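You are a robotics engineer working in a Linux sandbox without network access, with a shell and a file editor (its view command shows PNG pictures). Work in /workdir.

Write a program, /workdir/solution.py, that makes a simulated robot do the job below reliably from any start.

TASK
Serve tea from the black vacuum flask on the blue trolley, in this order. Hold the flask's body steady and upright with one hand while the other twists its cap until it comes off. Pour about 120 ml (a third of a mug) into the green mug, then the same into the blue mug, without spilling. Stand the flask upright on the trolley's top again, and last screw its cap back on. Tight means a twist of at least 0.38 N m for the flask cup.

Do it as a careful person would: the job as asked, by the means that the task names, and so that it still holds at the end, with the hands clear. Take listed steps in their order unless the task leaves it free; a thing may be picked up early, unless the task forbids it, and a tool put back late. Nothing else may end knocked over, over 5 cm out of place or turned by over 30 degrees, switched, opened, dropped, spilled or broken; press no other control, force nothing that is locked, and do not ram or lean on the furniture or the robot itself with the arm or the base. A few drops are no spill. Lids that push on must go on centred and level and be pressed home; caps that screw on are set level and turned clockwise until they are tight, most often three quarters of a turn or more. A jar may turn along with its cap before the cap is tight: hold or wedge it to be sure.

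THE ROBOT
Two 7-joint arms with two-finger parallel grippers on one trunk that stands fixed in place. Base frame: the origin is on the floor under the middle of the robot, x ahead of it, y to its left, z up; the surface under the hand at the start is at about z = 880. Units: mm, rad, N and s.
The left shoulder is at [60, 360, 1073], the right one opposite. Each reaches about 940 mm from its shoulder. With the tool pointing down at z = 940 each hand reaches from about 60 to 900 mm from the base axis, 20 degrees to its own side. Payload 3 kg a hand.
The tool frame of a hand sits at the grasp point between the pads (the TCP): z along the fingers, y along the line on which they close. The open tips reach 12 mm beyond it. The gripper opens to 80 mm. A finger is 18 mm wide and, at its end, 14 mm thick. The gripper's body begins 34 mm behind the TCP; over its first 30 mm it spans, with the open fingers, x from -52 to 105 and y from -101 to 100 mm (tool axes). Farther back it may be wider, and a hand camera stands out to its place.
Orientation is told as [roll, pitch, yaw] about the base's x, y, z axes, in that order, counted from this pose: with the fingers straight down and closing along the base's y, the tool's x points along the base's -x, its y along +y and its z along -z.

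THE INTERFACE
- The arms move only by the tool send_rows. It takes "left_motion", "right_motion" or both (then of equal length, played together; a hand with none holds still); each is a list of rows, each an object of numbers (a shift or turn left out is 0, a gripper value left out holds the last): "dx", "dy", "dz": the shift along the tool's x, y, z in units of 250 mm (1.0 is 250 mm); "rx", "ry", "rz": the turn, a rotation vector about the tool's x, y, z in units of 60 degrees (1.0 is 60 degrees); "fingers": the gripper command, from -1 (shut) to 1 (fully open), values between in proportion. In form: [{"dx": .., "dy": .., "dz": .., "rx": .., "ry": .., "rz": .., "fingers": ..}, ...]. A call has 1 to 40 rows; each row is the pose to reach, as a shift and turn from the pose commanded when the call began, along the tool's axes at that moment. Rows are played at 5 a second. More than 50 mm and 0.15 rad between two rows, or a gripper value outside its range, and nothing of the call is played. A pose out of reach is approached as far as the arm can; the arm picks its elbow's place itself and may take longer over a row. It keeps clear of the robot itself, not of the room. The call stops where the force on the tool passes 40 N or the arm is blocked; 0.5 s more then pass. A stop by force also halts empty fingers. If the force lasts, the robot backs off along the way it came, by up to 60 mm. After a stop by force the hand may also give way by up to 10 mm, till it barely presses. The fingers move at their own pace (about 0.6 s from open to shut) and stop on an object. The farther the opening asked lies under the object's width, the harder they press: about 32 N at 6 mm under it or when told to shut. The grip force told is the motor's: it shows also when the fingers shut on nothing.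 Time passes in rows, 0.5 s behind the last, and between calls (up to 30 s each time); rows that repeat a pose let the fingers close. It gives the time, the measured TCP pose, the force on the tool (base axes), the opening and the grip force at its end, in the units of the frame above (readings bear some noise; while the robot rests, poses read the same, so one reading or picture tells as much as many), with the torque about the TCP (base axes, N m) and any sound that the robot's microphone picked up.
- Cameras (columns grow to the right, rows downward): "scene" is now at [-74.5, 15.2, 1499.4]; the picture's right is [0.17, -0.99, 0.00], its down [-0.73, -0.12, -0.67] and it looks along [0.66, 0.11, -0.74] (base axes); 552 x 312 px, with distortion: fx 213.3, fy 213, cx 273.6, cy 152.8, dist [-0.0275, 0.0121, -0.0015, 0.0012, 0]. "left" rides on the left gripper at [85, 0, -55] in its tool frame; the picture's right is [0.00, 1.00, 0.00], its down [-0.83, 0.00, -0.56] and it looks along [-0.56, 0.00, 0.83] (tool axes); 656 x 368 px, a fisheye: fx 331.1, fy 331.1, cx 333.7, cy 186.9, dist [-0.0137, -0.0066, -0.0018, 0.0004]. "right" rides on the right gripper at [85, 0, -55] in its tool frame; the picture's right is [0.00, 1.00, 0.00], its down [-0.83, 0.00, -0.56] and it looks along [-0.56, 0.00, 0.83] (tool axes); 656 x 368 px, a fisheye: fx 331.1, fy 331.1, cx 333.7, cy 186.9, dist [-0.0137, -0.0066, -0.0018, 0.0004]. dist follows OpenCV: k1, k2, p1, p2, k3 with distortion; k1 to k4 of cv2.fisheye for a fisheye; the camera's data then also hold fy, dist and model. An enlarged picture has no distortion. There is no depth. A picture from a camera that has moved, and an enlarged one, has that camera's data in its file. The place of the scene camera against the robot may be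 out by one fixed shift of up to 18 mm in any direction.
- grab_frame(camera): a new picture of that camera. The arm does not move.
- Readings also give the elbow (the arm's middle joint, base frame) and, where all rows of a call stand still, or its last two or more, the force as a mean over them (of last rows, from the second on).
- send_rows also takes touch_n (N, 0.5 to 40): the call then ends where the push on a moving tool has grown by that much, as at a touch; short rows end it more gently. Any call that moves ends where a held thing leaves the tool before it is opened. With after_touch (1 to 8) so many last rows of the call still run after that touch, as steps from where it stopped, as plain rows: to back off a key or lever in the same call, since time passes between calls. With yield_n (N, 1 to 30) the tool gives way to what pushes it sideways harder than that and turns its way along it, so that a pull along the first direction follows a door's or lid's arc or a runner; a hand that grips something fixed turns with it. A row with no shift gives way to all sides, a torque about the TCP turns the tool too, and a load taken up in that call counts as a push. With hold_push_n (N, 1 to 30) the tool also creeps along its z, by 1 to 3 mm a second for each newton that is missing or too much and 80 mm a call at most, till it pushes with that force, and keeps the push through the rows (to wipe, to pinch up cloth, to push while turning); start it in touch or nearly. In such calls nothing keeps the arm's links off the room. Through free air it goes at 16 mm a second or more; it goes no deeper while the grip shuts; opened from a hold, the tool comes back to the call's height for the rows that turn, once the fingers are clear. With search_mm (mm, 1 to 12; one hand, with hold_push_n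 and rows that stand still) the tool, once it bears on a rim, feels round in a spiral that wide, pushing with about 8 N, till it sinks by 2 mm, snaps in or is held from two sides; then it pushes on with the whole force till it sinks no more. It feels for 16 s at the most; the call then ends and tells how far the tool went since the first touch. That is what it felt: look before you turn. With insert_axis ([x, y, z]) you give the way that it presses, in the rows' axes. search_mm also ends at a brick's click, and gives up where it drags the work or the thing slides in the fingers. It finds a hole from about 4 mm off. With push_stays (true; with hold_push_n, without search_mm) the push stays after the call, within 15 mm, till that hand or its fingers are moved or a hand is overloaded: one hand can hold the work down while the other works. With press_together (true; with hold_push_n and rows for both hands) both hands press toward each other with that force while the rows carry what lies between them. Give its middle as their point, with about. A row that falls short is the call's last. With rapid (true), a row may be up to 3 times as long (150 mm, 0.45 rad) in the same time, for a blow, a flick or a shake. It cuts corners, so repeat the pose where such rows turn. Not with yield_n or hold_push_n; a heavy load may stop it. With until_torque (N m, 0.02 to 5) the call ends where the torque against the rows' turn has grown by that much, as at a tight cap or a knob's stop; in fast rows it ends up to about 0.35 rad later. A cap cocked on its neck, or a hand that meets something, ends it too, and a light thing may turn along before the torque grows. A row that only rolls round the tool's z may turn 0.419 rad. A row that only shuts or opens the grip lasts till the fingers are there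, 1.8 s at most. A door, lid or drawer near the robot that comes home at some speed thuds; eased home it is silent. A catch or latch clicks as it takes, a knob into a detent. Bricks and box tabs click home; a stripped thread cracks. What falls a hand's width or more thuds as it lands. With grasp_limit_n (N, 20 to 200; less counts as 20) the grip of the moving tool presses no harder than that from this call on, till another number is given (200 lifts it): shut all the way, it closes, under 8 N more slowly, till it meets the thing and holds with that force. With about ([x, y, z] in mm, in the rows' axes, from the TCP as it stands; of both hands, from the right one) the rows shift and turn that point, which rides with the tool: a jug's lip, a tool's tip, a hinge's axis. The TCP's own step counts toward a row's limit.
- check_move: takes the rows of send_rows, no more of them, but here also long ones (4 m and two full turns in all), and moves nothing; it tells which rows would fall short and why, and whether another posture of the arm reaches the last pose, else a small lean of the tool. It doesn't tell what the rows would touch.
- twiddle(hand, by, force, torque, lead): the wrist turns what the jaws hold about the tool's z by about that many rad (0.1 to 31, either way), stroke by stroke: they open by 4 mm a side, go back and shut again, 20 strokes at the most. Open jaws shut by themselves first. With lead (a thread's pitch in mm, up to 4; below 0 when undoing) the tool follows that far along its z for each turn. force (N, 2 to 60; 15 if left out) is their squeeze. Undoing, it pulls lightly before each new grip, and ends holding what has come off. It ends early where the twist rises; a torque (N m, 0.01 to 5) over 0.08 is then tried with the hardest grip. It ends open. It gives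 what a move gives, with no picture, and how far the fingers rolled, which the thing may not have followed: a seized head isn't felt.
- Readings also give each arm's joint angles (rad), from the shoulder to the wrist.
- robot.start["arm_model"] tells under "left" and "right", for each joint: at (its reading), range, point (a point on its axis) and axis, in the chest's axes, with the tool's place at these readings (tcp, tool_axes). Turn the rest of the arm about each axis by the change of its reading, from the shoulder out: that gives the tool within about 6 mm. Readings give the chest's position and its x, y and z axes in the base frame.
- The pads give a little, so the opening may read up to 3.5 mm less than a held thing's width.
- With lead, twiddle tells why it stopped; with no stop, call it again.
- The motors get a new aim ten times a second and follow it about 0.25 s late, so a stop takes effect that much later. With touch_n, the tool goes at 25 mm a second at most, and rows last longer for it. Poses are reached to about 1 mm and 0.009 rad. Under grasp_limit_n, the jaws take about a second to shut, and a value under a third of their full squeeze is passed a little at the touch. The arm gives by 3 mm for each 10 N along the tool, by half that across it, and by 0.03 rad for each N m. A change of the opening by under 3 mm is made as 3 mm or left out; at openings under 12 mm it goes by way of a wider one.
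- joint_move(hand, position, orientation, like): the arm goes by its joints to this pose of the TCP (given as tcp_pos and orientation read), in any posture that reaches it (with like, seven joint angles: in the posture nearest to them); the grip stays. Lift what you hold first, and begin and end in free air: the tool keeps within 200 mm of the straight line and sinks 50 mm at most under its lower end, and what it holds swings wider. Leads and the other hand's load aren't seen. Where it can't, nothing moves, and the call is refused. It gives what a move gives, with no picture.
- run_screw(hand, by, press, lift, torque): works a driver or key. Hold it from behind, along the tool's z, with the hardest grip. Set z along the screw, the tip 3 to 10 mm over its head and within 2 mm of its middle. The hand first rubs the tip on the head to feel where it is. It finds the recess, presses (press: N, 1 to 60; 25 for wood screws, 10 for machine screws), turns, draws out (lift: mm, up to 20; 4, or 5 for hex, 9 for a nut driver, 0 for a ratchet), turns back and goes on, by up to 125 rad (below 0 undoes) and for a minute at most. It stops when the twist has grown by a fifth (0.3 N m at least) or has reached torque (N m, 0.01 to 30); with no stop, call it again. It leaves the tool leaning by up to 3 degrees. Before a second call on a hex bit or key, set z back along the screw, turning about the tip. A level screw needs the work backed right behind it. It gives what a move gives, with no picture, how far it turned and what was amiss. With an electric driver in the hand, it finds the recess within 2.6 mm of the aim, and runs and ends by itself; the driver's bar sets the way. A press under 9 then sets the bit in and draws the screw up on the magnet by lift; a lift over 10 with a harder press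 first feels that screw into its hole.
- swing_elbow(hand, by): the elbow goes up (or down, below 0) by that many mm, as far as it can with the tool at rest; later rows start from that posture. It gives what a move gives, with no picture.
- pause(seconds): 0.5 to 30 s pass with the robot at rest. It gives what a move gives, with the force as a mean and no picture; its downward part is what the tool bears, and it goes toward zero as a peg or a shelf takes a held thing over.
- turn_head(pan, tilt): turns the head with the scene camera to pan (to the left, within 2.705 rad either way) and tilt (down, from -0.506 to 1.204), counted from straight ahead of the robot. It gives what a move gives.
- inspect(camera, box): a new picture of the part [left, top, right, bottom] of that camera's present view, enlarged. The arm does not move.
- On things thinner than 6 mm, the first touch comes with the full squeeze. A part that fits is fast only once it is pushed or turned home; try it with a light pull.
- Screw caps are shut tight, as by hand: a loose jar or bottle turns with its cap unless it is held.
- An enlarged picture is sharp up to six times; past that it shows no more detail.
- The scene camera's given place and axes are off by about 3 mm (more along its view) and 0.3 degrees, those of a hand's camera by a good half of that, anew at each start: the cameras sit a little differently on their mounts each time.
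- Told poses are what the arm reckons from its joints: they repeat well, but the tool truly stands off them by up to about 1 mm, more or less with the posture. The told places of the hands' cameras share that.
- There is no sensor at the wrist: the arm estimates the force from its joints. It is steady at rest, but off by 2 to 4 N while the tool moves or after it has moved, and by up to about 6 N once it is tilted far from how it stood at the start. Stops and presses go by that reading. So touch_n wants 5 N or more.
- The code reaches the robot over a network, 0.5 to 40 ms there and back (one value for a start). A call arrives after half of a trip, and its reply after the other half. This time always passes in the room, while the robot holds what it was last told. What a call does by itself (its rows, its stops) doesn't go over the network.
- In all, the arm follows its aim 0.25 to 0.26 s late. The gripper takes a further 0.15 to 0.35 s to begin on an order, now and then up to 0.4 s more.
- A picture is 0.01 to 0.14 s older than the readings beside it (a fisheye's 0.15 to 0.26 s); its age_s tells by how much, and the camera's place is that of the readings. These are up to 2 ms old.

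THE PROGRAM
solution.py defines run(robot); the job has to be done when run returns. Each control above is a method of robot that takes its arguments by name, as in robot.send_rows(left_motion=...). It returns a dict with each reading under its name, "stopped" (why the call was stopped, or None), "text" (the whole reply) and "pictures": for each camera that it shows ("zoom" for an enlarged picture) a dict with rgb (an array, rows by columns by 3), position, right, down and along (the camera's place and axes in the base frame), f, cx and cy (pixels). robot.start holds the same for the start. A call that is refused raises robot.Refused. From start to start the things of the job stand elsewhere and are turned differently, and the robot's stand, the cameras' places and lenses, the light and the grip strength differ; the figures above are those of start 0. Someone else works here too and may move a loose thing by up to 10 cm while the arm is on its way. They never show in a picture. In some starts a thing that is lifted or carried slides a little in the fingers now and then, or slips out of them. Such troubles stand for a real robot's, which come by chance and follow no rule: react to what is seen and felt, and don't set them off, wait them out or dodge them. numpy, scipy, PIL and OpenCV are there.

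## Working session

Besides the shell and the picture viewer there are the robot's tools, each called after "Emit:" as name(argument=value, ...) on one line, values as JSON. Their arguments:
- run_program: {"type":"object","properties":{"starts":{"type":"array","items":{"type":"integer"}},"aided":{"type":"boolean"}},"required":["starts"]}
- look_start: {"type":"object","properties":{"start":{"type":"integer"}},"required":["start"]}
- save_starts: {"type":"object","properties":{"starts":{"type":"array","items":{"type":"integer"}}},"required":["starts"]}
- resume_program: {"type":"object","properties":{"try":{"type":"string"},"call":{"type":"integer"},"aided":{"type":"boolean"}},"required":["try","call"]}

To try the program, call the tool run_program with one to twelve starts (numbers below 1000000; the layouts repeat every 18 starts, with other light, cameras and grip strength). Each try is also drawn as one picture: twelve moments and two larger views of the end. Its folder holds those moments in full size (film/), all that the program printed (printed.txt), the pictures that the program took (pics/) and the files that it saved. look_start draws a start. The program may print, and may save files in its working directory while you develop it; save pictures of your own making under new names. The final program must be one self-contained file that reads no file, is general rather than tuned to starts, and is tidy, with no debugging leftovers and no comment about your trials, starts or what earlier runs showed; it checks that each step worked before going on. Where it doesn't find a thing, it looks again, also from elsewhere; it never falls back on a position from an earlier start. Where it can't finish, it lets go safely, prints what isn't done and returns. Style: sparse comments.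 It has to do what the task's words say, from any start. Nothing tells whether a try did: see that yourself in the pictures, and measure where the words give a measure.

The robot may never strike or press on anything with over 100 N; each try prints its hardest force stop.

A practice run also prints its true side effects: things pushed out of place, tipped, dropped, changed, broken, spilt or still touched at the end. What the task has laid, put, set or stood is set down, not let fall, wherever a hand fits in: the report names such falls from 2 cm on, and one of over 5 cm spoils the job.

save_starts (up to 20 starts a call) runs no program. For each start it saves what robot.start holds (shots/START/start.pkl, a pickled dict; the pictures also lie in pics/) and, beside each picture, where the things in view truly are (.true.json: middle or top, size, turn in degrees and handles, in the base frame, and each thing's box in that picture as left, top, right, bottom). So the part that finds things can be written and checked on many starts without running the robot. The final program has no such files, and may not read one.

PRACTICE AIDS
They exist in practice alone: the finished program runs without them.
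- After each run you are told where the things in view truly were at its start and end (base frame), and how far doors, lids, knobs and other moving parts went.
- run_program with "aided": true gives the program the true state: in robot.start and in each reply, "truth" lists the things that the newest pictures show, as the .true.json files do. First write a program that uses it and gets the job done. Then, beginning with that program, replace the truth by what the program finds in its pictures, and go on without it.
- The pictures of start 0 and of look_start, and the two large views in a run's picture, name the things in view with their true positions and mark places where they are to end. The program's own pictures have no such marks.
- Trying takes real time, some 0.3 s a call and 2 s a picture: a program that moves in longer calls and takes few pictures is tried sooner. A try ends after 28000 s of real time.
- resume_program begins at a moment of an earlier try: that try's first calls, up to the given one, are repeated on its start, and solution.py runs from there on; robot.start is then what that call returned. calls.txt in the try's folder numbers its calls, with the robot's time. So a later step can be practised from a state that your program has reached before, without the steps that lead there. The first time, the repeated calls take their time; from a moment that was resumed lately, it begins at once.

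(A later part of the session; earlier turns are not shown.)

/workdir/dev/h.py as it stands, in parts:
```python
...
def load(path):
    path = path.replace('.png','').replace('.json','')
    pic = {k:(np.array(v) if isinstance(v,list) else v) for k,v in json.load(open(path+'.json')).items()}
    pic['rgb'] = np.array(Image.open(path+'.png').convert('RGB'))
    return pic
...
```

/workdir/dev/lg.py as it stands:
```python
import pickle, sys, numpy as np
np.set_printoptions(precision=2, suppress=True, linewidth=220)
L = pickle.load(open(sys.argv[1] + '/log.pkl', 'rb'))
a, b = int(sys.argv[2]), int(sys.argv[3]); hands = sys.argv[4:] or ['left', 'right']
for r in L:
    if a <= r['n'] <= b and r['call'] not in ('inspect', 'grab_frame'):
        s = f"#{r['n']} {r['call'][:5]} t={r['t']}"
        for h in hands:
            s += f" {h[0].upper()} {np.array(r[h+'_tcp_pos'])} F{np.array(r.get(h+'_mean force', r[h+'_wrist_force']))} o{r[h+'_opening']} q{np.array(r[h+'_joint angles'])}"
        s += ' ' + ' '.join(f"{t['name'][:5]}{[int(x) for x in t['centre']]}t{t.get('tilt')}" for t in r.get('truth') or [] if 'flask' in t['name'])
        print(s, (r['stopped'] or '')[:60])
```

Emit:
run_program(starts=[0,1,2,3,4,5,6,8,9,12,14,15], aided=true)

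```text
start 0: the program ran to its end; ended at 240 s after 159 calls; force stops 0; side effects: none; picture: runs/035_start0/film.png
truly, at the start (base frame, mm): vacuum flask middle [475.0, -66.0, 1002.0], turned -3.0 degrees; enamel mug middle [492.0, 143.0, 923.0], turned -106.0 degrees; enamel mug middle [735.0, 83.0, 923.0], turned 1.0 degrees; hoist trolley top top [650.0, -20.0, 883.0], turned 90.0 degrees; flask cup middle [475.0, -66.0, 1102.0], turned -3.0 degrees
truly, at the end (base frame, mm): vacuum flask middle [439.0, -169.0, 1002.0], turned -3.0 degrees; enamel mug middle [492.0, 143.0, 923.0], turned -106.0 degrees; enamel mug middle [735.0, 83.0, 923.0], turned 1.0 degrees; hoist trolley top top [650.0, -20.0, 883.0], turned 90.0 degrees; flask cup middle [439.0, -169.0, 1102.0], turned 110.0 degrees
slide 24 off 7
Cap: turned 342 degrees, up to 0.58 N m

start 1: the program ran to its end; ended at 180 s after 110 calls; force stops 0; side effects: none; picture: runs/035_start1/film.png
truly, at the start (base frame, mm): vacuum flask middle [463.0, -77.0, 1002.0], turned 34.0 degrees; enamel mug middle [386.0, 125.0, 923.0], turned -122.0 degrees; enamel mug middle [610.0, 123.0, 923.0], turned -64.0 degrees; hoist trolley top top [600.0, -20.0, 883.0], turned 90.0 degrees; flask cup middle [463.0, -77.0, 1102.0], turned 34.0 degrees
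truly, at the end (base frame, mm): vacuum flask middle [462.0, -77.0, 1002.0], turned 34.0 degrees; enamel mug middle [386.0, 125.0, 923.0], turned -122.0 degrees; enamel mug middle [610.0, 123.0, 923.0], turned -64.0 degrees; hoist trolley top top [600.0, -20.0, 883.0], turned 90.0 degrees; flask cup middle [462.0, -77.0, 1102.0], turned 150.0 degrees
slide 27 off -4
Cap: turned 354 degrees, up to 0.60 N m

start 2: the program ran to its end; ended at 248 s after 160 calls; force stops 0; side effects: none; picture: runs/035_start2/film.png
truly, at the start (base frame, mm): vacuum flask middle [377.0, -89.0, 1002.0], turned -31.0 degrees; enamel mug middle [547.0, 7.0, 923.0], turned 28.0 degrees; enamel mug middle [512.0, -194.0, 923.0], turned -78.0 degrees; hoist trolley top top [550.0, -70.0, 883.0], turned 90.0 degrees; flask cup middle [377.0, -89.0, 1102.0], turned -31.0 degrees
truly, at the end (base frame, mm): vacuum flask middle [378.0, -90.0, 1002.0], turned -40.0 degrees; enamel mug middle [547.0, 7.0, 923.0], turned 28.0 degrees; enamel mug middle [512.0, -194.0, 923.0], turned -78.0 degrees; hoist trolley top top [550.0, -70.0, 883.0], turned 90.0 degrees; flask cup middle [378.0, -90.0, 1102.0], turned 114.0 degrees
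slide 27 off -4
Cap: turned 371 degrees, up to 0.67 N m

start 3: the program ran to its end; ended at 324 s after 181 calls; force stops 0; side effects: none; picture: runs/035_start3/film.png
truly, at the start (base frame, mm): vacuum flask middle [480.0, -142.0, 1002.0], turned -141.0 degrees; enamel mug middle [394.0, 139.0, 923.0], turned -175.0 degrees; enamel mug middle [773.0, 71.0, 923.0], turned -28.0 degrees; hoist trolley top top [650.0, 30.0, 883.0], turned 90.0 degrees; flask cup middle [480.0, -142.0, 1102.0], turned -141.0 degrees
truly, at the end (base frame, mm): vacuum flask middle [441.0, -119.0, 1002.0], turned -141.0 degrees; enamel mug middle [394.0, 139.0, 923.0], turned -175.0 degrees; enamel mug middle [773.0, 71.0, 923.0], turned -28.0 degrees; hoist trolley top top [650.0, 30.0, 883.0], turned 90.0 degrees; flask cup middle [541.0, -19.0, 918.0], turned 150.0 degrees
slide 24 off 7
close_flask Unfinished the cap was not found or could not be gripped

start 4: the program ran to its end; ended at 189 s after 116 calls; force stops 0; side effects: none; picture: runs/035_start4/film.png
truly, at the start (base frame, mm): vacuum flask middle [350.0, -212.0, 1002.0], turned 28.0 degrees; enamel mug middle [371.0, 120.0, 923.0], turned 85.0 degrees; enamel mug middle [679.0, -34.0, 923.0], turned 152.0 degrees; hoist trolley top top [550.0, -20.0, 883.0], turned 90.0 degrees; flask cup middle [350.0, -212.0, 1102.0], turned 28.0 degrees
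truly, at the end (base frame, mm): vacuum flask middle [350.0, -213.0, 1002.0], turned 28.0 degrees; enamel mug middle [371.0, 120.0, 923.0], turned 85.0 degrees; enamel mug middle [679.0, -34.0, 923.0], turned 152.0 degrees; hoist trolley top top [550.0, -20.0, 883.0], turned 90.0 degrees; flask cup middle [350.0, -213.0, 1102.0], turned 142.0 degrees
slide 19 off 4
Cap: turned 349 degrees, up to 0.64 N m

start 5: the program ran to its end; ended at 209 s after 124 calls; force stops 0; side effects: none; picture: runs/035_start5/film.png
truly, at the start (base frame, mm): vacuum flask middle [396.0, -183.0, 1002.0], turned 63.0 degrees; enamel mug middle [510.0, 123.0, 923.0], turned 42.0 degrees; enamel mug middle [746.0, -16.0, 923.0], turned 139.0 degrees; hoist trolley top top [650.0, -20.0, 883.0], turned 90.0 degrees; flask cup middle [396.0, -183.0, 1102.0], turned 63.0 degrees
truly, at the end (base frame, mm): vacuum flask middle [396.0, -183.0, 1002.0], turned 63.0 degrees; enamel mug middle [510.0, 123.0, 923.0], turned 42.0 degrees; enamel mug middle [746.0, -16.0, 923.0], turned 139.0 degrees; hoist trolley top top [650.0, -20.0, 883.0], turned 90.0 degrees; flask cup middle [396.0, -183.0, 1102.0], turned 173.0 degrees
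slide 24 off 7
Cap: turned 346 degrees, up to 0.69 N m

start 6: the program ran to its end; ended at 184 s after 112 calls; force stops 0; side effects: none; picture: runs/035_start6/film.png
truly, at the start (base frame, mm): vacuum flask middle [451.0, -213.0, 1002.0], turned -78.0 degrees; enamel mug middle [503.0, -80.0, 923.0], turned -81.0 degrees; enamel mug middle [655.0, -189.0, 923.0], turned -123.0 degrees; hoist trolley top top [600.0, -20.0, 883.0], turned 90.0 degrees; flask cup middle [451.0, -213.0, 1102.0], turned -78.0 degrees
truly, at the end (base frame, mm): vacuum flask middle [451.0, -213.0, 1002.0], turned -79.0 degrees; enamel mug middle [503.0, -80.0, 923.0], turned -81.0 degrees; enamel mug middle [655.0, -189.0, 923.0], turned -123.0 degrees; hoist trolley top top [600.0, -20.0, 883.0], turned 90.0 degrees; flask cup middle [451.0, -213.0, 1102.0], turned 23.0 degrees
slide 27 off -4
Cap: turned 341 degrees, up to 0.59 N m

start 8: the program ran to its end; ended at 197 s after 124 calls; force stops 0; side effects: none; picture: runs/035_start8/film.png
truly, at the start (base frame, mm): vacuum flask middle [435.0, -159.0, 1002.0], turned 123.0 degrees; enamel mug middle [520.0, -25.0, 923.0], turned -91.0 degrees; enamel mug middle [411.0, 124.0, 923.0], turned -94.0 degrees; hoist trolley top top [600.0, -20.0, 883.0], turned 90.0 degrees; flask cup middle [435.0, -159.0, 1102.0], turned 123.0 degrees
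truly, at the end (base frame, mm): vacuum flask middle [435.0, -159.0, 1002.0], turned 124.0 degrees; enamel mug middle [520.0, -25.0, 923.0], turned -91.0 degrees; enamel mug middle [411.0, 124.0, 923.0], turned -94.0 degrees; hoist trolley top top [600.0, -20.0, 883.0], turned 90.0 degrees; flask cup middle [435.0, -159.0, 1102.0], turned -127.0 degrees
slide 19 off 4
Cap: turned 344 degrees, up to 0.61 N m

start 9: the program ran to its end; ended at 217 s after 133 calls; force stops 0; side effects: none; picture: runs/035_start9/film.png
truly, at the start (base frame, mm): vacuum flask middle [432.0, -56.0, 1002.0], turned 25.0 degrees; enamel mug middle [687.0, 109.0, 923.0], turned -39.0 degrees; enamel mug middle [722.0, -116.0, 923.0], turned -139.0 degrees; hoist trolley top top [650.0, -20.0, 883.0], turned 90.0 degrees; flask cup middle [432.0, -56.0, 1102.0], turned 25.0 degrees
truly, at the end (base frame, mm): vacuum flask middle [432.0, -56.0, 1002.0], turned 22.0 degrees; enamel mug middle [687.0, 109.0, 923.0], turned -39.0 degrees; enamel mug middle [722.0, -116.0, 923.0], turned -139.0 degrees; hoist trolley top top [650.0, -20.0, 883.0], turned 90.0 degrees; flask cup middle [432.0, -56.0, 1102.0], turned 131.0 degrees
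slide 19 off 4
Cap: turned 456 degrees, up to 1.00 N m

start 12: the program ran to its end; ended at 204 s after 137 calls; force stops 0; side effects: none; picture: runs/035_start12/film.png
truly, at the start (base frame, mm): vacuum flask middle [501.0, -172.0, 1002.0], turned -107.0 degrees; enamel mug middle [552.0, 89.0, 923.0], turned 79.0 degrees; enamel mug middle [876.0, 93.0, 923.0], turned -148.0 degrees; hoist trolley top top [650.0, -20.0, 883.0], turned 90.0 degrees; flask cup middle [501.0, -172.0, 1102.0], turned -107.0 degrees
truly, at the end (base frame, mm): vacuum flask middle [502.0, -172.0, 1002.0], turned -107.0 degrees; enamel mug middle [552.0, 89.0, 923.0], turned 79.0 degrees; enamel mug middle [876.0, 93.0, 923.0], turned -148.0 degrees; hoist trolley top top [650.0, -20.0, 883.0], turned 90.0 degrees; flask cup middle [502.0, -172.0, 1102.0], turned -1.0 degrees
slide 19 off 4
Cap: turned 343 degrees, up to 0.63 N m

start 14: the program ran to its end; ended at 245 s after 153 calls; force stops 0; side effects: none; picture: runs/035_start14/film.png
truly, at the start (base frame, mm): vacuum flask middle [504.0, -115.0, 1002.0], turned 167.0 degrees; enamel mug middle [492.0, 97.0, 923.0], turned 152.0 degrees; enamel mug middle [706.0, -55.0, 923.0], turned -4.0 degrees; hoist trolley top top [600.0, -70.0, 883.0], turned 90.0 degrees; flask cup middle [504.0, -115.0, 1102.0], turned 167.0 degrees
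truly, at the end (base frame, mm): vacuum flask middle [504.0, -115.0, 1002.0], turned 167.0 degrees; enamel mug middle [492.0, 97.0, 923.0], turned 152.0 degrees; enamel mug middle [706.0, -55.0, 923.0], turned -4.0 degrees; hoist trolley top top [600.0, -70.0, 883.0], turned 90.0 degrees; flask cup middle [504.0, -115.0, 1102.0], turned 54.0 degrees
slide 19 off 4
Cap: turned 340 degrees, up to 0.63 N m

start 15: the program ran to its end; ended at 186 s after 114 calls; force stops 0; side effects: none; picture: runs/035_start15/film.png
truly, at the start (base frame, mm): vacuum flask middle [467.0, -102.0, 1002.0], turned -168.0 degrees; enamel mug middle [509.0, 17.0, 923.0], turned -171.0 degrees; enamel mug middle [668.0, -48.0, 923.0], turned -179.0 degrees; hoist trolley top top [650.0, -20.0, 883.0], turned 90.0 degrees; flask cup middle [467.0, -102.0, 1102.0], turned -168.0 degrees
truly, at the end (base frame, mm): vacuum flask middle [467.0, -102.0, 1002.0], turned -168.0 degrees; enamel mug middle [509.0, 17.0, 923.0], turned -171.0 degrees; enamel mug middle [668.0, -48.0, 923.0], turned -179.0 degrees; hoist trolley top top [650.0, -20.0, 883.0], turned 90.0 degrees; flask cup middle [467.0, -102.0, 1102.0], turned -58.0 degrees
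slide 27 off -4
Cap: turned 362 degrees, up to 0.82 N m
```

```bash
cd /workdir && sed -n '/> twist_off/,$p' runs/035_start3/dev.txt | cut -c1-190 | grep -v "guess \[" 
```

```text
#34 t=38.3 > twist_off
#35 t=39.4 > grip_on_neck
      #37 t=42.0 HELD flask cup [-0.91  0.03  7.1 ] tilt 0 at [ 480. -142. 1102.] open 71.5 force 36.4
   #37 t=42.0 grip_on_neck = True
#43 t=52.5 > grip_on_neck
      #45 t=55.0 HELD flask cup [-0.12  0.27  8.1 ] tilt 0 at [ 480. -142. 1104.] open 71.3 force 36.7
   #45 t=55.0 grip_on_neck = True
#48 t=60.5 > lift_off_neck
#48 t=60.5 > lift_cap
   #51 t=64.0 cap_hangs_low = False
   #51 t=64.0 lift_cap = True
#52 t=66.0 > lower_cap
      #53 send_rows t=71.2 STOP stopped in row 22 (left hand): the force on the tool changed by as much as was asked; the commanded pose now lies on the
      #56 t=75.5 HELD flask cup [-7.63  0.15 32.56] tilt 0 at [ 480. -142. 1106.] open 69.8 force 37.0
      #58 t=85.9 HELD flask cup [-7.43 -0.22 36.91] tilt 1 at [545. 104. 919.] open 65.8 force 35.9
      #60 send_rows t=88.1 STOP stopped in row 3 (left hand): the force on the tool changed by as much as was asked; the commanded pose now lies on the 
   #61 t=89.4 lower_cap = True
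#61 t=89.4 > find_cap
   #66 t=97.2 mugs_in = {blue: [758.51  80.63 963.72], green: [410.97 142.24 963.72]}
   #67 t=97.2 cap_in = ([554.87 140.41 916.02], [0. 0. 1.])
   #67 t=97.2 find_cap = True
#68 t=98.8 > fetch_cap
#68 t=98.8 > find_cap
   #71 t=100.6 mugs_in = {blue: [758.18  80.88 963.72], green: [410.77 142.18 963.72]}
   #72 t=100.6 cap_in = ([554.87 140.41 916.02], [0. 0. 1.])
   #72 t=100.6 find_cap = True
#72 t=100.6 > azimuth_for_cap
   #72 t=100.6 azimuth_for_cap = 0.00
#72 t=100.6 > pick_cap
#72 t=100.6 > azimuth_for_cap
   #72 t=100.6 azimuth_for_cap = 0.00
   #77 t=108.1 cap_in = ([554.87 139.81 916.02], [0. 0. 1.])
      #80 t=115.6 HELD flask cup [-0.1   0.29  6.9 ] tilt 0 at [554. 140. 914.] open 70.6 force 36.6
   #80 t=115.6 pick_cap = ([554.87 139.81 921.52], ..)
      #83 t=119.8 HELD flask cup [-7.7   0.25 31.4 ] tilt 0 at [554. 140. 914.] open 70.1 force 37.3
      #84 send_rows t=124.9 STOP stopped in row 23 (left hand): the held thing left the tool; the commanded pose is now the measured one
      #84 TEXT heard: thud
      #84 t=124.9 MOVED flask cup [554. 140. 914.] -> [636. -41. 914.] yaw 25.0 tilt 180; L [512.7, -20.1, 1157.8] R [479.8, -147.1, 1004.5]
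#85 t=126.5 > find_cap
   #91 t=134.9 mugs_in = {blue: [758.48  81.04 963.72], green: [411.21 142.91 963.72]}
   #92 t=134.9 cap_in = ([637.4  -40.6  916.02], [-0. -0. -1.])
   #92 t=134.9 find_cap = True
#92 t=134.9 > azimuth_for_cap
   #92 t=134.9 azimuth_for_cap = 1.57
#92 t=134.9 > pick_cap
#92 t=134.9 > azimuth_for_cap
   #92 t=134.9 azimuth_for_cap = 1.57
   #97 t=142.7 cap_in = ([636.8  -40.6  916.02], [-0. -0. -1.])
      #100 t=149.8 HELD flask cup [-0.2  0.2  7.7] tilt 180 at [637. -41. 914.] open 72.2 force 36.9
   #100 t=149.8 pick_cap = ([636.8  -40.6  921.52], ..)
#100 t=149.8 > tip_cap
   #100 t=149.8 plan_cap_place = None
   #100 t=149.8 tip_cap = False
#100 t=149.8 > make_room
#104 t=163.1 > stand_flask
   #106 t=164.1 mugs_in = {blue: [758.36  81.   963.72], green: [411.29 142.77 963.72]}
   #107 t=164.1 cap_in = ([637.6  -40.   916.02], [-0. -0. -1.])
   #108 t=164.1 flask_in_hand = ([ 0.   -0.16  5.  ], [-1. -0. -0.])
   #108 t=164.1 plan_stand = ([ 441.   -117.    884.52], ..)
#108 t=164.1 > carry
   #116 t=170.2 carry = True
   #118 t=171.2 mugs_in = {blue: [758.14  80.75 963.72], green: [410.96 142.24 963.72]}
   #119 t=171.2 cap_in = ([637.6  -40.6  916.02], [-0. -0. -1.])
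#119 t=171.2 > put_down
      #122 send_rows t=175.4 STOP stopped in row 7 (right hand): the force on the tool changed by as much as was asked; the commanded pose now lies on the
      #123 send_rows t=176.4 STOP stopped in row 2 (right hand): the force on the tool changed by as much as was asked; the commanded pose now lies on the
#124 t=177.7 > close_on_flask
      #128 t=180.9 HELD vacuum flask [2.5  0.19 5.4 ] tilt 0 at [ 441. -118. 1002.] open 71.0 force 37.0
   #128 t=180.9 close_on_flask = True
   #128 t=180.9 make_room = True
#128 t=180.9 > find_cap
   #131 t=182.6 mugs_in = {blue: [758.23  80.7  963.72], green: [410.7  142.53 963.72]}
   #132 t=182.6 cap_in = ([637.6  -40.   916.02], [-0. -0. -1.])
   #132 t=182.6 find_cap = True
#132 t=182.6 > azimuth_for_cap
   #132 t=182.6 azimuth_for_cap = 1.57
#132 t=182.6 > pick_cap
#132 t=182.6 > azimuth_for_cap
   #132 t=182.6 azimuth_for_cap = 1.57
   #137 t=188.8 cap_in = ([636.8  -46.   916.02], [-0. -0. -1.])
      #140 t=195.9 HELD flask cup [ 5.48 -0.27  7.41] tilt 180 at [636. -41. 914.] open 72.2 force 36.9
   #140 t=195.9 pick_cap = ([636.8  -46.   921.52], ..)
#140 t=195.9 > tip_cap
   #140 t=195.9 plan_cap_place = ([576.8  -6. ], -0.79)
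#140 t=195.9 > lower_cap
      #143 t=217.7 HELD flask cup [8.31 0.13 7.26] tilt 179 at [582. -12. 940.] open 71.5 force 33.4
      #144 send_rows t=219.9 STOP stopped in row 8 (left hand): the force on the tool changed by as much as was asked; the commanded pose now lies on the 
   #145 t=221.0 lower_cap = True
      #149 t=227.4 HELD flask cup [-2.53 -0.61 27.85] tilt 180 at [583. -11. 915.] open 70.3 force 37.2
      #151 send_rows t=232.2 STOP stopped in row 7 (left hand): the force on the tool changed by as much as was asked; the commanded pose now lies on the 
      #152 t=233.5 MOVED flask cup [567.   6. 926.] -> [572.  -7. 919.] yaw -137.0 tilt 90; L [577.1, -5.9, 949.6] R [441.2, -123.5, 1004.5]
   #154 t=236.7 tip_cap = True
#154 t=236.7 > find_cap
   #159 t=244.8 mugs_in = {blue: [758.49  80.77 963.72], green: [411.08 142.39 963.72]}
   #160 t=244.8 cap_in = ([573.4   -6.8  920.52], [ 0.71 -0.71  0.05])
   #160 t=244.8 find_cap = True
#160 t=244.8 > azimuth_for_cap
   #160 t=244.8 azimuth_for_cap = 2.36
#160 t=244.8 > pick_cap
#160 t=244.8 > azimuth_for_cap
   #160 t=244.8 azimuth_for_cap = 2.36
   #165 t=252.6 cap_in = ([572.    -5.6  920.52], [ 0.68 -0.73  0.05])
      #168 t=259.4 HELD flask cup [-0.85 -0.28  8.9 ] tilt 90 at [573.  -6. 919.] open 71.5 force 37.3
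   #168 t=259.4 pick_cap = ([572.    -5.6  927.52], ..)
#168 t=259.4 > tip_cap
   #168 t=259.4 plan_cap_place = None
   #168 t=259.4 tip_cap = False
#168 t=259.4 > make_room
   #168 t=259.4 make_room = False
#168 ! fetch_cap Unfinished('the cap was not found or could not be gripped')
#168 t=259.4 > clear_left
   #168 t=259.4 plan_view = None
   #168 t=259.4 plan_view = None
   #168 t=259.4 plan_view = None
   #168 t=259.4 plan_view = None
   #168 t=259.4 plan_view = None
   #168 t=259.4 plan_view = None
   #168 t=259.4 plan_view = None
   #168 t=259.4 plan_view = None
   #168 t=259.4 plan_view = None
   #168 t=259.4 plan_view = None
   #168 t=259.4 plan_view = None
   #168 t=259.4 plan_view = None
   #168 t=259.4 plan_view = None
   #168 t=259.4 plan_view = None
   #168 t=259.4 plan_view = None
   #168 t=259.4 plan_view = None
   #168 t=259.4 plan_view = None
   #168 t=259.4 plan_view = None
   #168 t=259.4 plan_view = None
   #168 t=259.4 plan_view = None
   #168 t=259.4 plan_view = None
   #168 t=259.4 plan_view = None
   #168 t=259.4 plan_view = None
   #168 t=259.4 plan_view = None
   #168 t=259.4 plan_view = None
   #168 t=259.4 plan_view = None
   #168 t=259.4 plan_view = None
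   #168 t=259.4 plan_view = None
   #168 t=259.4 plan_view = None
   #168 t=259.4 plan_view = None
   #168 t=259.4 plan_view = None
   #168 t=259.4 plan_view = None
   #168 t=259.4 plan_view = None
   #168 t=259.4 plan_view = None
   #168 t=259.4 plan_view = None
   #168 t=259.4 plan_view = None
   #168 t=259.4 plan_view = None
   #168 t=259.4 plan_view = None
   #168 t=259.4 plan_view = None
   #168 t=259.4 plan_view = None
   #168 t=259.4 plan_view = None
   #168 t=259.4 plan_view = None
   #168 t=259.4 plan_view = None
   #168 t=259.4 plan_view = None
   #168 t=259.4 plan_view = None
   #168 t=259.4 plan_view = None
   #168 t=259.4 plan_view = None
   #168 t=259.4 plan_view = None
   #168 t=259.4 plan_view = None
   #168 t=259.4 plan_view = None
   #168 t=259.4 plan_view = None
   #168 t=259.4 plan_view = None
   #168 t=259.4 plan_view = None
   #168 t=259.4 plan_view = None
   #168 t=259.4 plan_view = None
   #168 t=259.4 plan_view = None
   #168 t=259.4 plan_view = None
   #168 t=259.4 plan_view = None
   #168 t=259.4 plan_view = None
   #168 t=259.4 plan_view = None
   #168 t=259.4 plan_view = None
   #168 t=259.4 plan_view = None
   #168 t=259.4 plan_view = None
   #168 t=259.4 plan_view = None
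   #168 t=259.4 plan_view = None
   #168 t=259.4 plan_view = None
   #168 t=259.4 plan_view = None
   #168 t=259.4 plan_view = None
   #168 t=259.4 plan_view = None
   #168 t=259.4 plan_view = None
   #168 t=259.4 plan_view = (-2.09, ([ 458.29  224.17 1218.69], ..))
   #168 t=259.4 plan_pour = (Pour[20. 75.], ..)
   #168 t=259.4 plan_view = None
   #168 t=259.4 plan_view = None
   #168 t=259.4 plan_view = None
   #168 t=259.4 plan_view = None
   #168 t=259.4 plan_view = None
   #168 t=259.4 plan_view = None
   #168 t=259.4 plan_view = None
   #168 t=259.4 plan_view = None
   #168 t=259.4 plan_view = None
   #168 t=259.4 plan_view = None
   #168 t=259.4 plan_view = None
   #168 t=259.4 plan_view = None
   #168 t=259.4 plan_view = None
   #168 t=259.4 plan_view = None
   #168 t=259.4 plan_view = None
   #168 t=259.4 plan_view = None
   #168 t=259.4 plan_view = None
   #168 t=259.4 plan_view = None
   #168 t=259.4 plan_view = None
   #168 t=259.4 plan_view = None
   #168 t=259.4 plan_view = None
   #168 t=259.4 plan_view = None
   #168 t=259.4 plan_view = None
   #168 t=259.4 plan_view = None
   #168 t=259.4 plan_view = None
   #168 t=259.4 plan_view = None
   #168 t=259.4 plan_view = None
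   #168 t=259.4 plan_view = None
   #168 t=259.4 plan_view = None
   #168 t=259.4 plan_view = None
   #168 t=259.4 plan_view = None
   #168 t=259.4 plan_view = None
   #168 t=259.4 plan_view = None
   #168 t=259.4 plan_view = None
   #168 t=259.4 plan_view = None
   #168 t=259.4 plan_view = None
   #168 t=259.4 plan_view = None
   #168 t=259.4 plan_view = None
   #168 t=259.4 plan_view = None
   #168 t=259.4 plan_view = None
   #168 t=259.4 plan_view = None
   #168 t=259.4 plan_view = None
   #168 t=259.4 plan_view = None
   #168 t=259.4 plan_pour = None
   #168 t=259.4 plan_cap_place = ([541.3  -18.08], 1.05)
#169 t=293.6 > lower_cap
      #172 send_rows t=309.8 STOP stopped in row 6 (left hand): the force on the tool changed by as much as was asked; the commanded pose now lies on the 
   #173 t=311.1 lower_cap = True
#176 t=317.1 > clear_right
```

```bash
cd /workdir && sed -n '/> seat_cap/,$p' runs/035_start9/dev.txt | cut -c1-190; for s in 0 1 2 4 5 6 8 9 12 14 15; do echo "start $s: seat_cap x$(grep -c '> seat_cap' runs/035_start$s/dev.txt), searches $(grep -c 'went since' runs/035_start$s/dev.txt), left the tool $(grep -c 'left the tool;' runs/035_start$s/dev.txt), thud $(grep -c thud runs/035_start$s/dev.txt), $(grep 'HELD flask cup' runs/035_start$s/dev.txt | awk '{gsub(/[\[\]]/," "); if ($8>13) printf "(%s %s t%s) ", $6,$8,$10}')"; done
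```

```text
#82 t=117.7 > seat_cap
      #86 send_rows t=123.0 STOP stopped in row 7 (left hand): the force on the tool changed by as much as was asked; the commanded pose now lies on the 
      #87 TEXT the left tool went since the first touch: [-7.5, -4.6, -1.1]
#87 t=144.2 > grip_on_neck
      #88 t=146.6 MOVED flask cup [ 428.  -59. 1106.] -> [ 432.  -57. 1106.] yaw 133.0 tilt 0; L [426.1, -59.9, 1133.1] R [432.4, -62.1, 1005.9]
      #90 t=149.9 HELD flask cup [-7.38 -0.1   5.03] tilt 0 at [ 432.  -58. 1106.] open 71.0 force 33.1
   #90 t=149.9 grip_on_neck = True
   #90 t=149.9 seat_cap = True
#90 t=149.9 > twist_on
      #92 t=161.2 MOVED flask cup [ 424.  -55. 1104.] -> [ 431.  -57. 1103.] yaw -103.0 tilt 0; L [434.0, -58.3, 1109.1] R [432.6, -61.8, 1005.8]
#93 t=163.9 > grip_on_neck
      #95 t=166.8 HELD flask cup [ 1.82 -0.13  7.8 ] tilt 0 at [ 431.  -57. 1104.] open 72.3 force 32.2
   #95 t=166.8 grip_on_neck = True
      #96 send_rows t=173.9 STOP stopped in row 18 (left hand): the torque grew by the amount asked; the commanded pose is now the measured one
#113 t=191.1 > grip_on_neck
      #115 t=193.6 HELD flask cup [ 0.56 -0.48  8.4 ] tilt 0 at [ 432.  -57. 1103.] open 71.9 force 32.2
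   #115 t=193.6 grip_on_neck = True
      #116 send_rows t=196.6 STOP stopped in row 13 (left hand): the torque grew by the amount asked; the commanded pose is now the measured one
   #124 t=203.9 twist_on = True
#124 t=203.9 > clear_left
#128 t=209.6 > clear_right
   #133 t=216.6 flask_ahead = [432.1  -54.3  885.81]
start 0: seat_cap x1, searches 1, left the tool 0, thud 0, (-6.84 33.17 t0) (-7.86 36.25 t1) (-10.88 31.84 t0) 
start 1: seat_cap x1, searches 1, left the tool 0, thud 0, (3.87 36.29 t0) (2.81 35.7 t0) 
start 2: seat_cap x1, searches 0, left the tool 0, thud 0, 
start 4: seat_cap x1, searches 1, left the tool 0, thud 0, (-4.04 28.31 t0) (-4.88 26.59 t0) 
start 5: seat_cap x1, searches 1, left the tool 1, thud 0, (-7.02 32.9 t0) (-7.68 32.18 t0) (-6.79 36.7 t2) 
start 6: seat_cap x1, searches 1, left the tool 0, thud 0, (4.79 36.1 t0) (2.26 33.4 t1) (2.6 36.6 t2) 
start 8: seat_cap x1, searches 0, left the tool 1, thud 0, (-3.92 27.5 t0) (-5.15 26.59 t0) 
start 9: seat_cap x1, searches 1, left the tool 0, thud 0, (-4.65 29.41 t0) (-4.82 28.1 t0) 
start 12: seat_cap x1, searches 0, left the tool 0, thud 0, (-5.15 28.73 t0) (-5.66 26.82 t0) (-5.89 32.09 t6) 
start 14: seat_cap x1, searches 0, left the tool 0, thud 0, 
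start 15: seat_cap x1, searches 1, left the tool 0, thud 0, (3.06 33.89 t0) (5.23 32.39 t0) 
```

```bash
cd /workdir && python3 dev/lg.py runs/035_start9 83 96 left | cut -c1-260; python3 - <<'EOF'
import pickle, numpy as np
L = pickle.load(open('runs/035_start9/log.pkl', 'rb'))
for r in L:
    if 86 <= r['n'] <= 90: print(r['n'], {k: (v if k != 'left_motion' else (len(v), {a: round(b*250,1) for a, b in v[-1].items()})) for k, v in r['args'].items()}, r['left_orientation'], r['right_tcp_pos'])
for r in L:
    if 96 <= r['n'] <= 124 and r['call']=='send_rows': print(r['n'], round(r['left_joint angles'][6],2), r['left_wrist_torque'][2], r['right_wrist_torque'][2], [(t['yaw'], t['centre'][2]) for t in r.get('truth') or [] if 'flask' in t['name']])
EOF
for s in 2 14 5 8; do echo "== $s"; sed -n '/> lower_cap/,/> twist_on/p' runs/035_start$s/dev.txt | grep -E "HELD flask cup|MOVED flask cup|left the tool;|heard|> (seat|lower|tip|fetch|cap_from)|went since" | cut -c1-170; done
```

```text
#83 send_ t=118.4 L [ 432.   -56.5 1195.4] F[-0.9  0.9  0.3] o71.0 q[ 0.46 -0.01  0.38  1.76  0.01  1.39 -1.25] vacuu[432, -57, 1002]t0 flask[430, -61, 1168]t0 
#84 send_ t=120.4 L [ 432.   -56.6 1195.5] F[0.4 0.6 0.7] o71.0 q[ 0.44 -0.02  0.4   1.77  0.01  1.38  1.29] vacuu[432, -57, 1002]t0 flask[436, -55, 1168]t0 
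#85 send_ t=121.2 L [ 431.7  -56.6 1193.5] F[0.3 0.5 1.5] o71.0 q[ 0.44 -0.01  0.4   1.77  0.01  1.39  1.29] vacuu[432, -57, 1002]t0 flask[436, -54, 1166]t0 
#86 send_ t=123.0 L [ 432.3  -56.3 1178.9] F[1.5 0.3 1. ] o71.0 q[ 0.44 -0.02  0.4   1.81  0.01  1.35  1.29] vacuu[432, -57, 1002]t0 flask[435, -55, 1151]t5 stopped in row 7 (left hand): the force on the tool changed 
#87 send_ t=144.2 L [ 423.6  -61.5 1133.5] F[-0.54 -0.57  7.74] o71.0 q[ 0.45 -0.01  0.41  1.92 -0.01  1.23  1.33] vacuu[429, -58, 1002]t1 flask[428, -59, 1106]t1 
#88 send_ t=146.6 L [ 426.1  -59.9 1133.1] F[ 0.25 -0.22  0.61] o79.9 q[ 0.44 -0.01  0.41  1.92 -0.01  1.23  1.32] vacuu[431, -57, 1002]t0 flask[432, -57, 1106]t0 
#89 send_ t=148.1 L [ 425.3  -61.4 1111.2] F[ 1.  -0.1  1.8] o79.9 q[0.45 0.   0.41 1.96 0.   1.18 1.32] vacuu[432, -57, 1002]t0 flask[432, -57, 1106]t0 
#90 send_ t=149.9 L [ 425.4  -61.2 1111.1] F[-1.3   0.11  2.13] o71.0 q[0.44 0.   0.41 1.96 0.01 1.18 1.32] vacuu[432, -57, 1002]t0 flask[432, -58, 1106]t0 
#91 send_ t=158.4 L [ 430.7  -58.8 1109.4] F[11.5  2.1  6.1] o71.0 q[ 0.43  0.01  0.42  1.95 -0.02  1.18 -2.78] vacuu[428, -56, 1003]t2 flask[424, -55, 1104]t2 
#92 send_ t=161.2 L [ 434.   -58.3 1109.1] F[ 0.24 -0.03  0.31] o79.9 q[ 0.43  0.02  0.42  1.94 -0.02  1.19 -2.8 ] vacuu[432, -57, 1002]t0 flask[431, -57, 1103]t0 
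#93 send_ t=163.9 L [ 425.   -61.5 1106.6] F[-0.3  0.8  1.1] o79.9 q[0.44 0.   0.41 1.97 0.01 1.16 1.3 ] vacuu[432, -57, 1002]t0 flask[431, -57, 1104]t0 
#94 send_ t=165.0 L [ 432.5  -55.9 1111.8] F[ 1.1 -0.9  2.4] o79.9 q[0.43 0.01 0.41 1.96 0.   1.18 1.28] vacuu[432, -57, 1002]t0 flask[431, -57, 1104]t0 
#95 send_ t=166.8 L [ 432.6  -56.1 1111.8] F[ 1.34 -0.69  2.41] o72.3 q[ 0.43  0.01  0.41  1.96 -0.    1.18  1.28] vacuu[432, -57, 1002]t0 flask[431, -57, 1104]t0 
#96 send_ t=173.9 L [ 432.   -57.6 1110.5] F[ 0.9 -1.3  1. ] o72.3 q[ 0.43  0.01  0.42  1.96 -0.01  1.18 -0.5 ] vacuu[432, -56, 1002]t1 flask[432, -56, 1103]t1 stopped in row 18 (left hand): the torque grew by the amount
86 {'left_motion': (23, {'dx': -0.7, 'dy': -0.0, 'dz': 91.2, 'rx': 0.0, 'ry': -1.2, 'rz': -0.0}), 'touch_n': 12} [0.002, 0.005, 0.457] [432.9, -62.0, 1006.3]
87 {'left_motion': (5, {}), 'hold_push_n': 8, 'search_mm': 7} [0.003, -0.012, 0.466] [430.3, -63.1, 1006.5]
88 {'left_motion': (2, {'fingers': 250})} [0.002, -0.011, 0.464] [432.4, -62.1, 1005.9]
89 {'left_motion': (5, {'dx': -6.5, 'dy': 0.4, 'dz': 18.8, 'rx': 0.5, 'ry': 2.6, 'rz': 0.0}), 'touch_n': 10} [-0.002, 0.002, 0.464] [432.4, -62.1, 1005.9]
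90 {'left_motion': (2, {'fingers': -250})} [0.0, 0.009, 0.465] [432.9, -62.5, 1005.9]
96 -0.5 0.15 0.89 [(23.0, 1002.0), (-112.0, 1103.0)]
97 -0.54 0.34 0.79 [(23.0, 1002.0), (-114.0, 1103.0)]
98 -0.58 0.19 0.79 [(23.0, 1002.0), (-116.0, 1103.0)]
99 -0.62 0.49 0.78 [(23.0, 1002.0), (-119.0, 1103.0)]
100 -0.67 0.32 0.76 [(23.0, 1002.0), (-122.0, 1103.0)]
101 -0.71 0.23 0.83 [(23.0, 1002.0), (-124.0, 1103.0)]
102 -0.75 0.41 0.8 [(23.0, 1002.0), (-126.0, 1103.0)]
103 -0.79 0.26 0.79 [(23.0, 1002.0), (-128.0, 1103.0)]
104 -0.83 0.28 0.73 [(23.0, 1002.0), (-131.0, 1103.0)]
105 -0.87 0.32 0.72 [(23.0, 1002.0), (-133.0, 1103.0)]
106 -0.92 0.38 0.74 [(23.0, 1002.0), (-136.0, 1103.0)]
107 -0.96 0.28 0.74 [(23.0, 1002.0), (-138.0, 1103.0)]
108 -1.0 0.36 0.65 [(23.0, 1002.0), (-141.0, 1103.0)]
109 -1.04 0.19 0.71 [(23.0, 1002.0), (-143.0, 1103.0)]
110 -1.08 0.28 0.57 [(23.0, 1002.0), (-145.0, 1103.0)]
111 -1.13 0.31 0.57 [(23.0, 1002.0), (-148.0, 1103.0)]
112 -1.13 0.29 0.67 [(23.0, 1002.0), (-148.0, 1103.0)]
113 1.31 0.23 0.71 [(23.0, 1002.0), (-148.0, 1103.0)]
114 1.29 0.35 0.75 [(23.0, 1002.0), (-148.0, 1103.0)]
115 1.29 0.34 0.76 [(23.0, 1002.0), (-148.0, 1103.0)]
116 0.13 -0.11 1.19 [(23.0, 1002.0), (146.0, 1102.0)]
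117 0.11 0.51 0.74 [(22.0, 1002.0), (144.0, 1102.0)]
118 0.08 0.67 0.49 [(22.0, 1002.0), (142.0, 1102.0)]
119 0.03 0.74 0.46 [(22.0, 1002.0), (140.0, 1102.0)]
120 -0.01 0.85 0.33 [(22.0, 1002.0), (138.0, 1102.0)]
121 -0.05 0.91 0.32 [(22.0, 1002.0), (135.0, 1102.0)]
122 -0.09 0.82 0.28 [(21.0, 1002.0), (133.0, 1102.0)]
123 -0.13 0.94 0.41 [(21.0, 1002.0), (131.0, 1102.0)]
124 -0.16 1.27 -0.25 [(21.0, 1002.0), (129.0, 1102.0)]
== 2
#52 t=67.0 > lower_cap
      #53 t=68.3 MOVED flask cup [ 376.  -91. 1186.] -> [ 377.  -89. 1106.] yaw -46.0 tilt 0; L [376.9, -90.4, 1194.1] R [377.5, -96.3, 1004.6]
#93 t=129.5 > cap_from_neck
      #99 t=139.6 HELD flask cup [ 0.44 -0.33  7.7 ] tilt 0 at [ 377.  -90. 1106.] open 70.7 force 30.9
#103 t=144.2 > lower_cap
#114 t=170.3 > fetch_cap
      #126 t=185.2 HELD flask cup [-1.55 -0.11  8.1 ] tilt 0 at [377.  50. 914.] open 70.7 force 30.9
#127 t=190.8 > seat_cap
      #134 t=203.0 HELD flask cup [0.18 0.62 6.4 ] tilt 0 at [ 377.  -90. 1106.] open 70.7 force 31.0
== 14
#52 t=66.4 > lower_cap
      #53 t=67.5 MOVED flask cup [ 504. -114. 1186.] -> [ 504. -115. 1106.] yaw 133.0 tilt 0; L [503.0, -115.6, 1195.1] R [503.9, -120.6, 1006.1]
#93 t=131.2 > cap_from_neck
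      #99 t=141.4 HELD flask cup [ 0.89 -0.21  7.1 ] tilt 0 at [ 504. -115. 1106.] open 70.6 force 42.0
#103 t=146.2 > lower_cap
#113 t=172.2 > fetch_cap
      #125 t=187.1 HELD flask cup [-0.92  0.17  8.6 ] tilt 0 at [382. -15. 914.] open 72.2 force 42.0
#126 t=193.0 > seat_cap
      #133 t=205.0 HELD flask cup [-0.92 -0.22  7.9 ] tilt 0 at [ 504. -115. 1106.] open 72.2 force 42.5
== 5
#61 t=82.8 > lower_cap
      #66 t=93.8 HELD flask cup [-7.02  0.71 32.9 ] tilt 0 at [ 397. -184. 1106.] open 70.0 force 32.4
#78 t=118.1 > fetch_cap
      #90 t=132.0 HELD flask cup [-0.07  0.64  8.3 ] tilt 0 at [681.  91. 914.] open 70.7 force 32.7
      #93 t=136.5 HELD flask cup [-7.68  0.83 32.18] tilt 0 at [681.  91. 914.] open 70.0 force 32.5
      #95 t=146.9 HELD flask cup [-6.79  0.52 36.7 ] tilt 2 at [ 401. -189. 1157.] open 65.8 force 32.4
#95 t=146.9 > seat_cap
      #100 TEXT the left tool went since the first touch: [-5.3, -1.7, -45.1]
      #103 t=167.6 HELD flask cup [ 1.43 -0.52  7.6 ] tilt 0 at [ 396. -184. 1106.] open 70.7 force 33.1
== 8
#52 t=65.1 > lower_cap
      #56 t=74.4 HELD flask cup [-3.92 -0.26 27.5 ] tilt 0 at [ 435. -159. 1106.] open 71.9 force 26.9
#67 t=95.5 > fetch_cap
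      #79 t=110.2 HELD flask cup [-0.72  0.11  7.7 ] tilt 0 at [ 675. -103.  914.] open 72.2 force 27.1
      #82 t=114.2 HELD flask cup [-5.15 -0.27 26.59] tilt 0 at [ 675. -103.  914.] open 71.6 force 27.1
      #83 send_rows t=116.6 STOP stopped in row 10 (left hand): the held thing left the tool; the commanded pose is now the measured one
      #83 t=116.6 MOVED flask cup [ 675. -103.  914.] -> [ 631. -118.  914.] yaw 117.0 tilt 0; L [625.3, -113.9, 1058.7] R [436.2, -165.0, 1004.6]
      #99 t=139.2 HELD flask cup [-0.91 -0.01  6.2 ] tilt 0 at [ 631. -118.  914.] open 71.0 force 27.3
#100 t=145.5 > seat_cap
      #107 t=157.2 HELD flask cup [-0.23  0.75  6.9 ] tilt 0 at [ 435. -159. 1106.] open 70.7 force 27.2
```

```bash
cd /workdir; ls; ls dev/src; wc -l dev/src/*; md5sum solution.py dev/final_v5.py; cat dev/build.sh; cat dev/mk.sh
```

```text
dev
pics
runs
shots
solution.py
start0
a_geo.py
b_vis.py
c_plan.py
d_job.py
z_spy.py
  124 dev/src/a_geo.py
  330 dev/src/b_vis.py
  360 dev/src/c_plan.py
  778 dev/src/d_job.py
   92 dev/src/z_spy.py
 1684 total
1f93b6821f8fb31ced302f1407a5336a  solution.py
1060a000ba4b1d5afe9da4059d176294  dev/final_v5.py
#!/bin/sh
cd /workdir/dev/src
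if [ "$1" = dev ]; then cat a_*.py b_*.py c_*.py d_*.py z_*.py > ../../solution.py; else cat a_*.py b_*.py c_*.py d_*.py > ../../solution.py; fi
cd /workdir; python3 -m pyflakes solution.py 2>/dev/null; python3 -c "import ast; ast.parse(open('solution.py').read())"; wc -l solution.py; awk 'length > 120 {print FILENAME": "FNR" "length}' dev/src/[a-d]_*.py
#!/bin/sh
# mk.sh test.py : library + spy + a test's run()
cd /workdir/dev/src
cat a_*.py b_*.py c_*.py d_*.py > ../../solution.py
cat ../$1 >> ../../solution.py
cat z_*.py >> ../../solution.py
```

```bash
cd /workdir; cat dev/src/a_*.py
```

```text
"""Serves tea from the vacuum flask: the right hand holds and pours, the left works the cap and watches the mugs."""
from copy import copy
from functools import partial
from itertools import product

import cv2
import numpy as np
from scipy.ndimage import gaussian_filter1d, map_coordinates, maximum_filter
from scipy.optimize import least_squares
from scipy.spatial import KDTree
from scipy.spatial.transform import Rotation

# Sizes in mm; heights count from a thing's foot.
MAT_HALF, ROUGH_TOP = np.array([284.0, 224.0]), 880.0
FLASK_R, FLASK_H, SHOULDER_H, NECK_R = 37.5, 238.0, 185.0, 26.0
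FLASK_EDGES = [(22, FLASK_H), (25, FLASK_H), (27, 183.5), (37, 180)]
CAPPED_H, CAP_H, CAP_R, CAP_RIM_R = 250.0, 63.0, 36.0, 38.5
MUG_R, MUG_H, HANDLE_R, HANDLE_H = 43.0, 80.0, 75.0, 74.0
RIM_R, RIM_H, BORE_R, BORE_DEPTH = 41.25, 79.2, 38.7, 73.2
GRIP_H, GRIP_DEPTH, CAP_DEPTH, CLEARANCE, OVER_NECK = 120.0, 5.5, 26.0, 17.0, 85.0
PORTION, ML_PER_MM = 120.0, np.pi * BORE_R ** 2 / 1000
FIRST_TILT, LAST_TILT = 50.0, 104.0
COLOURS = ("green", "blue")
SLANTS = np.radians([28, -40])
POSTS = {"flask": [(64, FLASK_H)], "cap": [(48, 2 * CAP_R)],
         **dict.fromkeys(COLOURS, [(MUG_R, MUG_H), (HANDLE_R, HANDLE_H)])}

UP = np.array([0.0, 0.0, 1.0])
HOME_AXES = np.diag([-1.0, 1.0, -1.0])
CAMERA = np.array([85.0, 0.0, -55.0])
SIDE_POSTURE = np.array([0.15, 0.17, 0.08, 2.49, 1.77, 1.45, -2.67])
WRIST_CLOCKWISE, WRIST_MIDDLE, WRIST_ANTICLOCKWISE = -2.8, -1.2, 1.3
WRIST_AZIMUTHS = np.radians(np.arange(-45, 196, 15))


# Geometry. A pose is a position and a matrix whose columns are the axes.

def unit(v):
    return v / np.linalg.norm(v, axis=-1, keepdims=True)


def apart(a, b):
    return float(np.linalg.norm(a - b))


def heading(angle):
    return np.array([np.cos(angle), np.sin(angle), 0.0])


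def bearing_of(v):
    return float(np.arctan2(v[1], v[0]))


def wrapped(angle):
    return (angle + np.pi) % (2 * np.pi) - np.pi


def spin(axis, angle):
    x, y, z = axis
    k = np.array([[0, -z, y], [z, 0, -x], [-y, x, 0]])
    return np.eye(3) + np.sin(angle) * k + (1 - np.cos(angle)) * (k @ k)


def rotvec(R):
    return Rotation.from_matrix(R).as_rotvec()


def side_axes(azimuth):
    z = heading(azimuth)
    return np.c_[-UP, np.cross(z, -UP), z]


def down_axes(azimuth):
    x = heading(azimuth)
    return np.c_[x, np.cross(-UP, x), -UP]


def placed(points, pose):
    return points @ pose[1].T + pose[0]


def raised(pose, height):
    return pose[0] + height * UP, pose[1]


def upright(xy, z, azimuth):
    return np.r_[xy, z], spin(UP, azimuth)


def lattice(*values):
    return np.stack(np.meshgrid(*values, indexing="ij"), -1).reshape(-1, len(values)).astype(float)


def around(span, step):
    return np.arange(-span, span + step / 2, step)


def circle(centre, radius, angles):
    radius, angles = np.broadcast_arrays(radius, angles)
    return centre + np.stack([radius * np.cos(angles), radius * np.sin(angles), 0 * angles], -1)


def full_turn(n):
    return np.arange(n) * 2 * np.pi / n


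def rings(radii_heights, n):
    return np.vstack([circle(h * UP, r, full_turn(n)) for r, h in radii_heights])


def close(a, b, mm, rad):
    return apart(a[0], b[0]) <= mm and np.linalg.norm(rotvec(b[1] @ a[1].T)) <= rad


def steps(a, b, mm, rad):
    turn = rotvec(b[1] @ a[1].T)
    n = max(1, int(np.ceil(max(apart(a[0], b[0]) / mm, np.linalg.norm(turn) / rad))))
    return [(a[0] + s * (b[0] - a[0]), Rotation.from_rotvec(s * turn).as_matrix() @ a[1])
            for s in np.arange(1, n + 1) / n]


def through(marks, mm, rad):
    legs = [steps(a, b, mm, rad) for a, b in zip(marks, marks[1:]) if not close(a, b, 0.3, 0.005)]
    return sum(legs, []) or marks[-1:]
```

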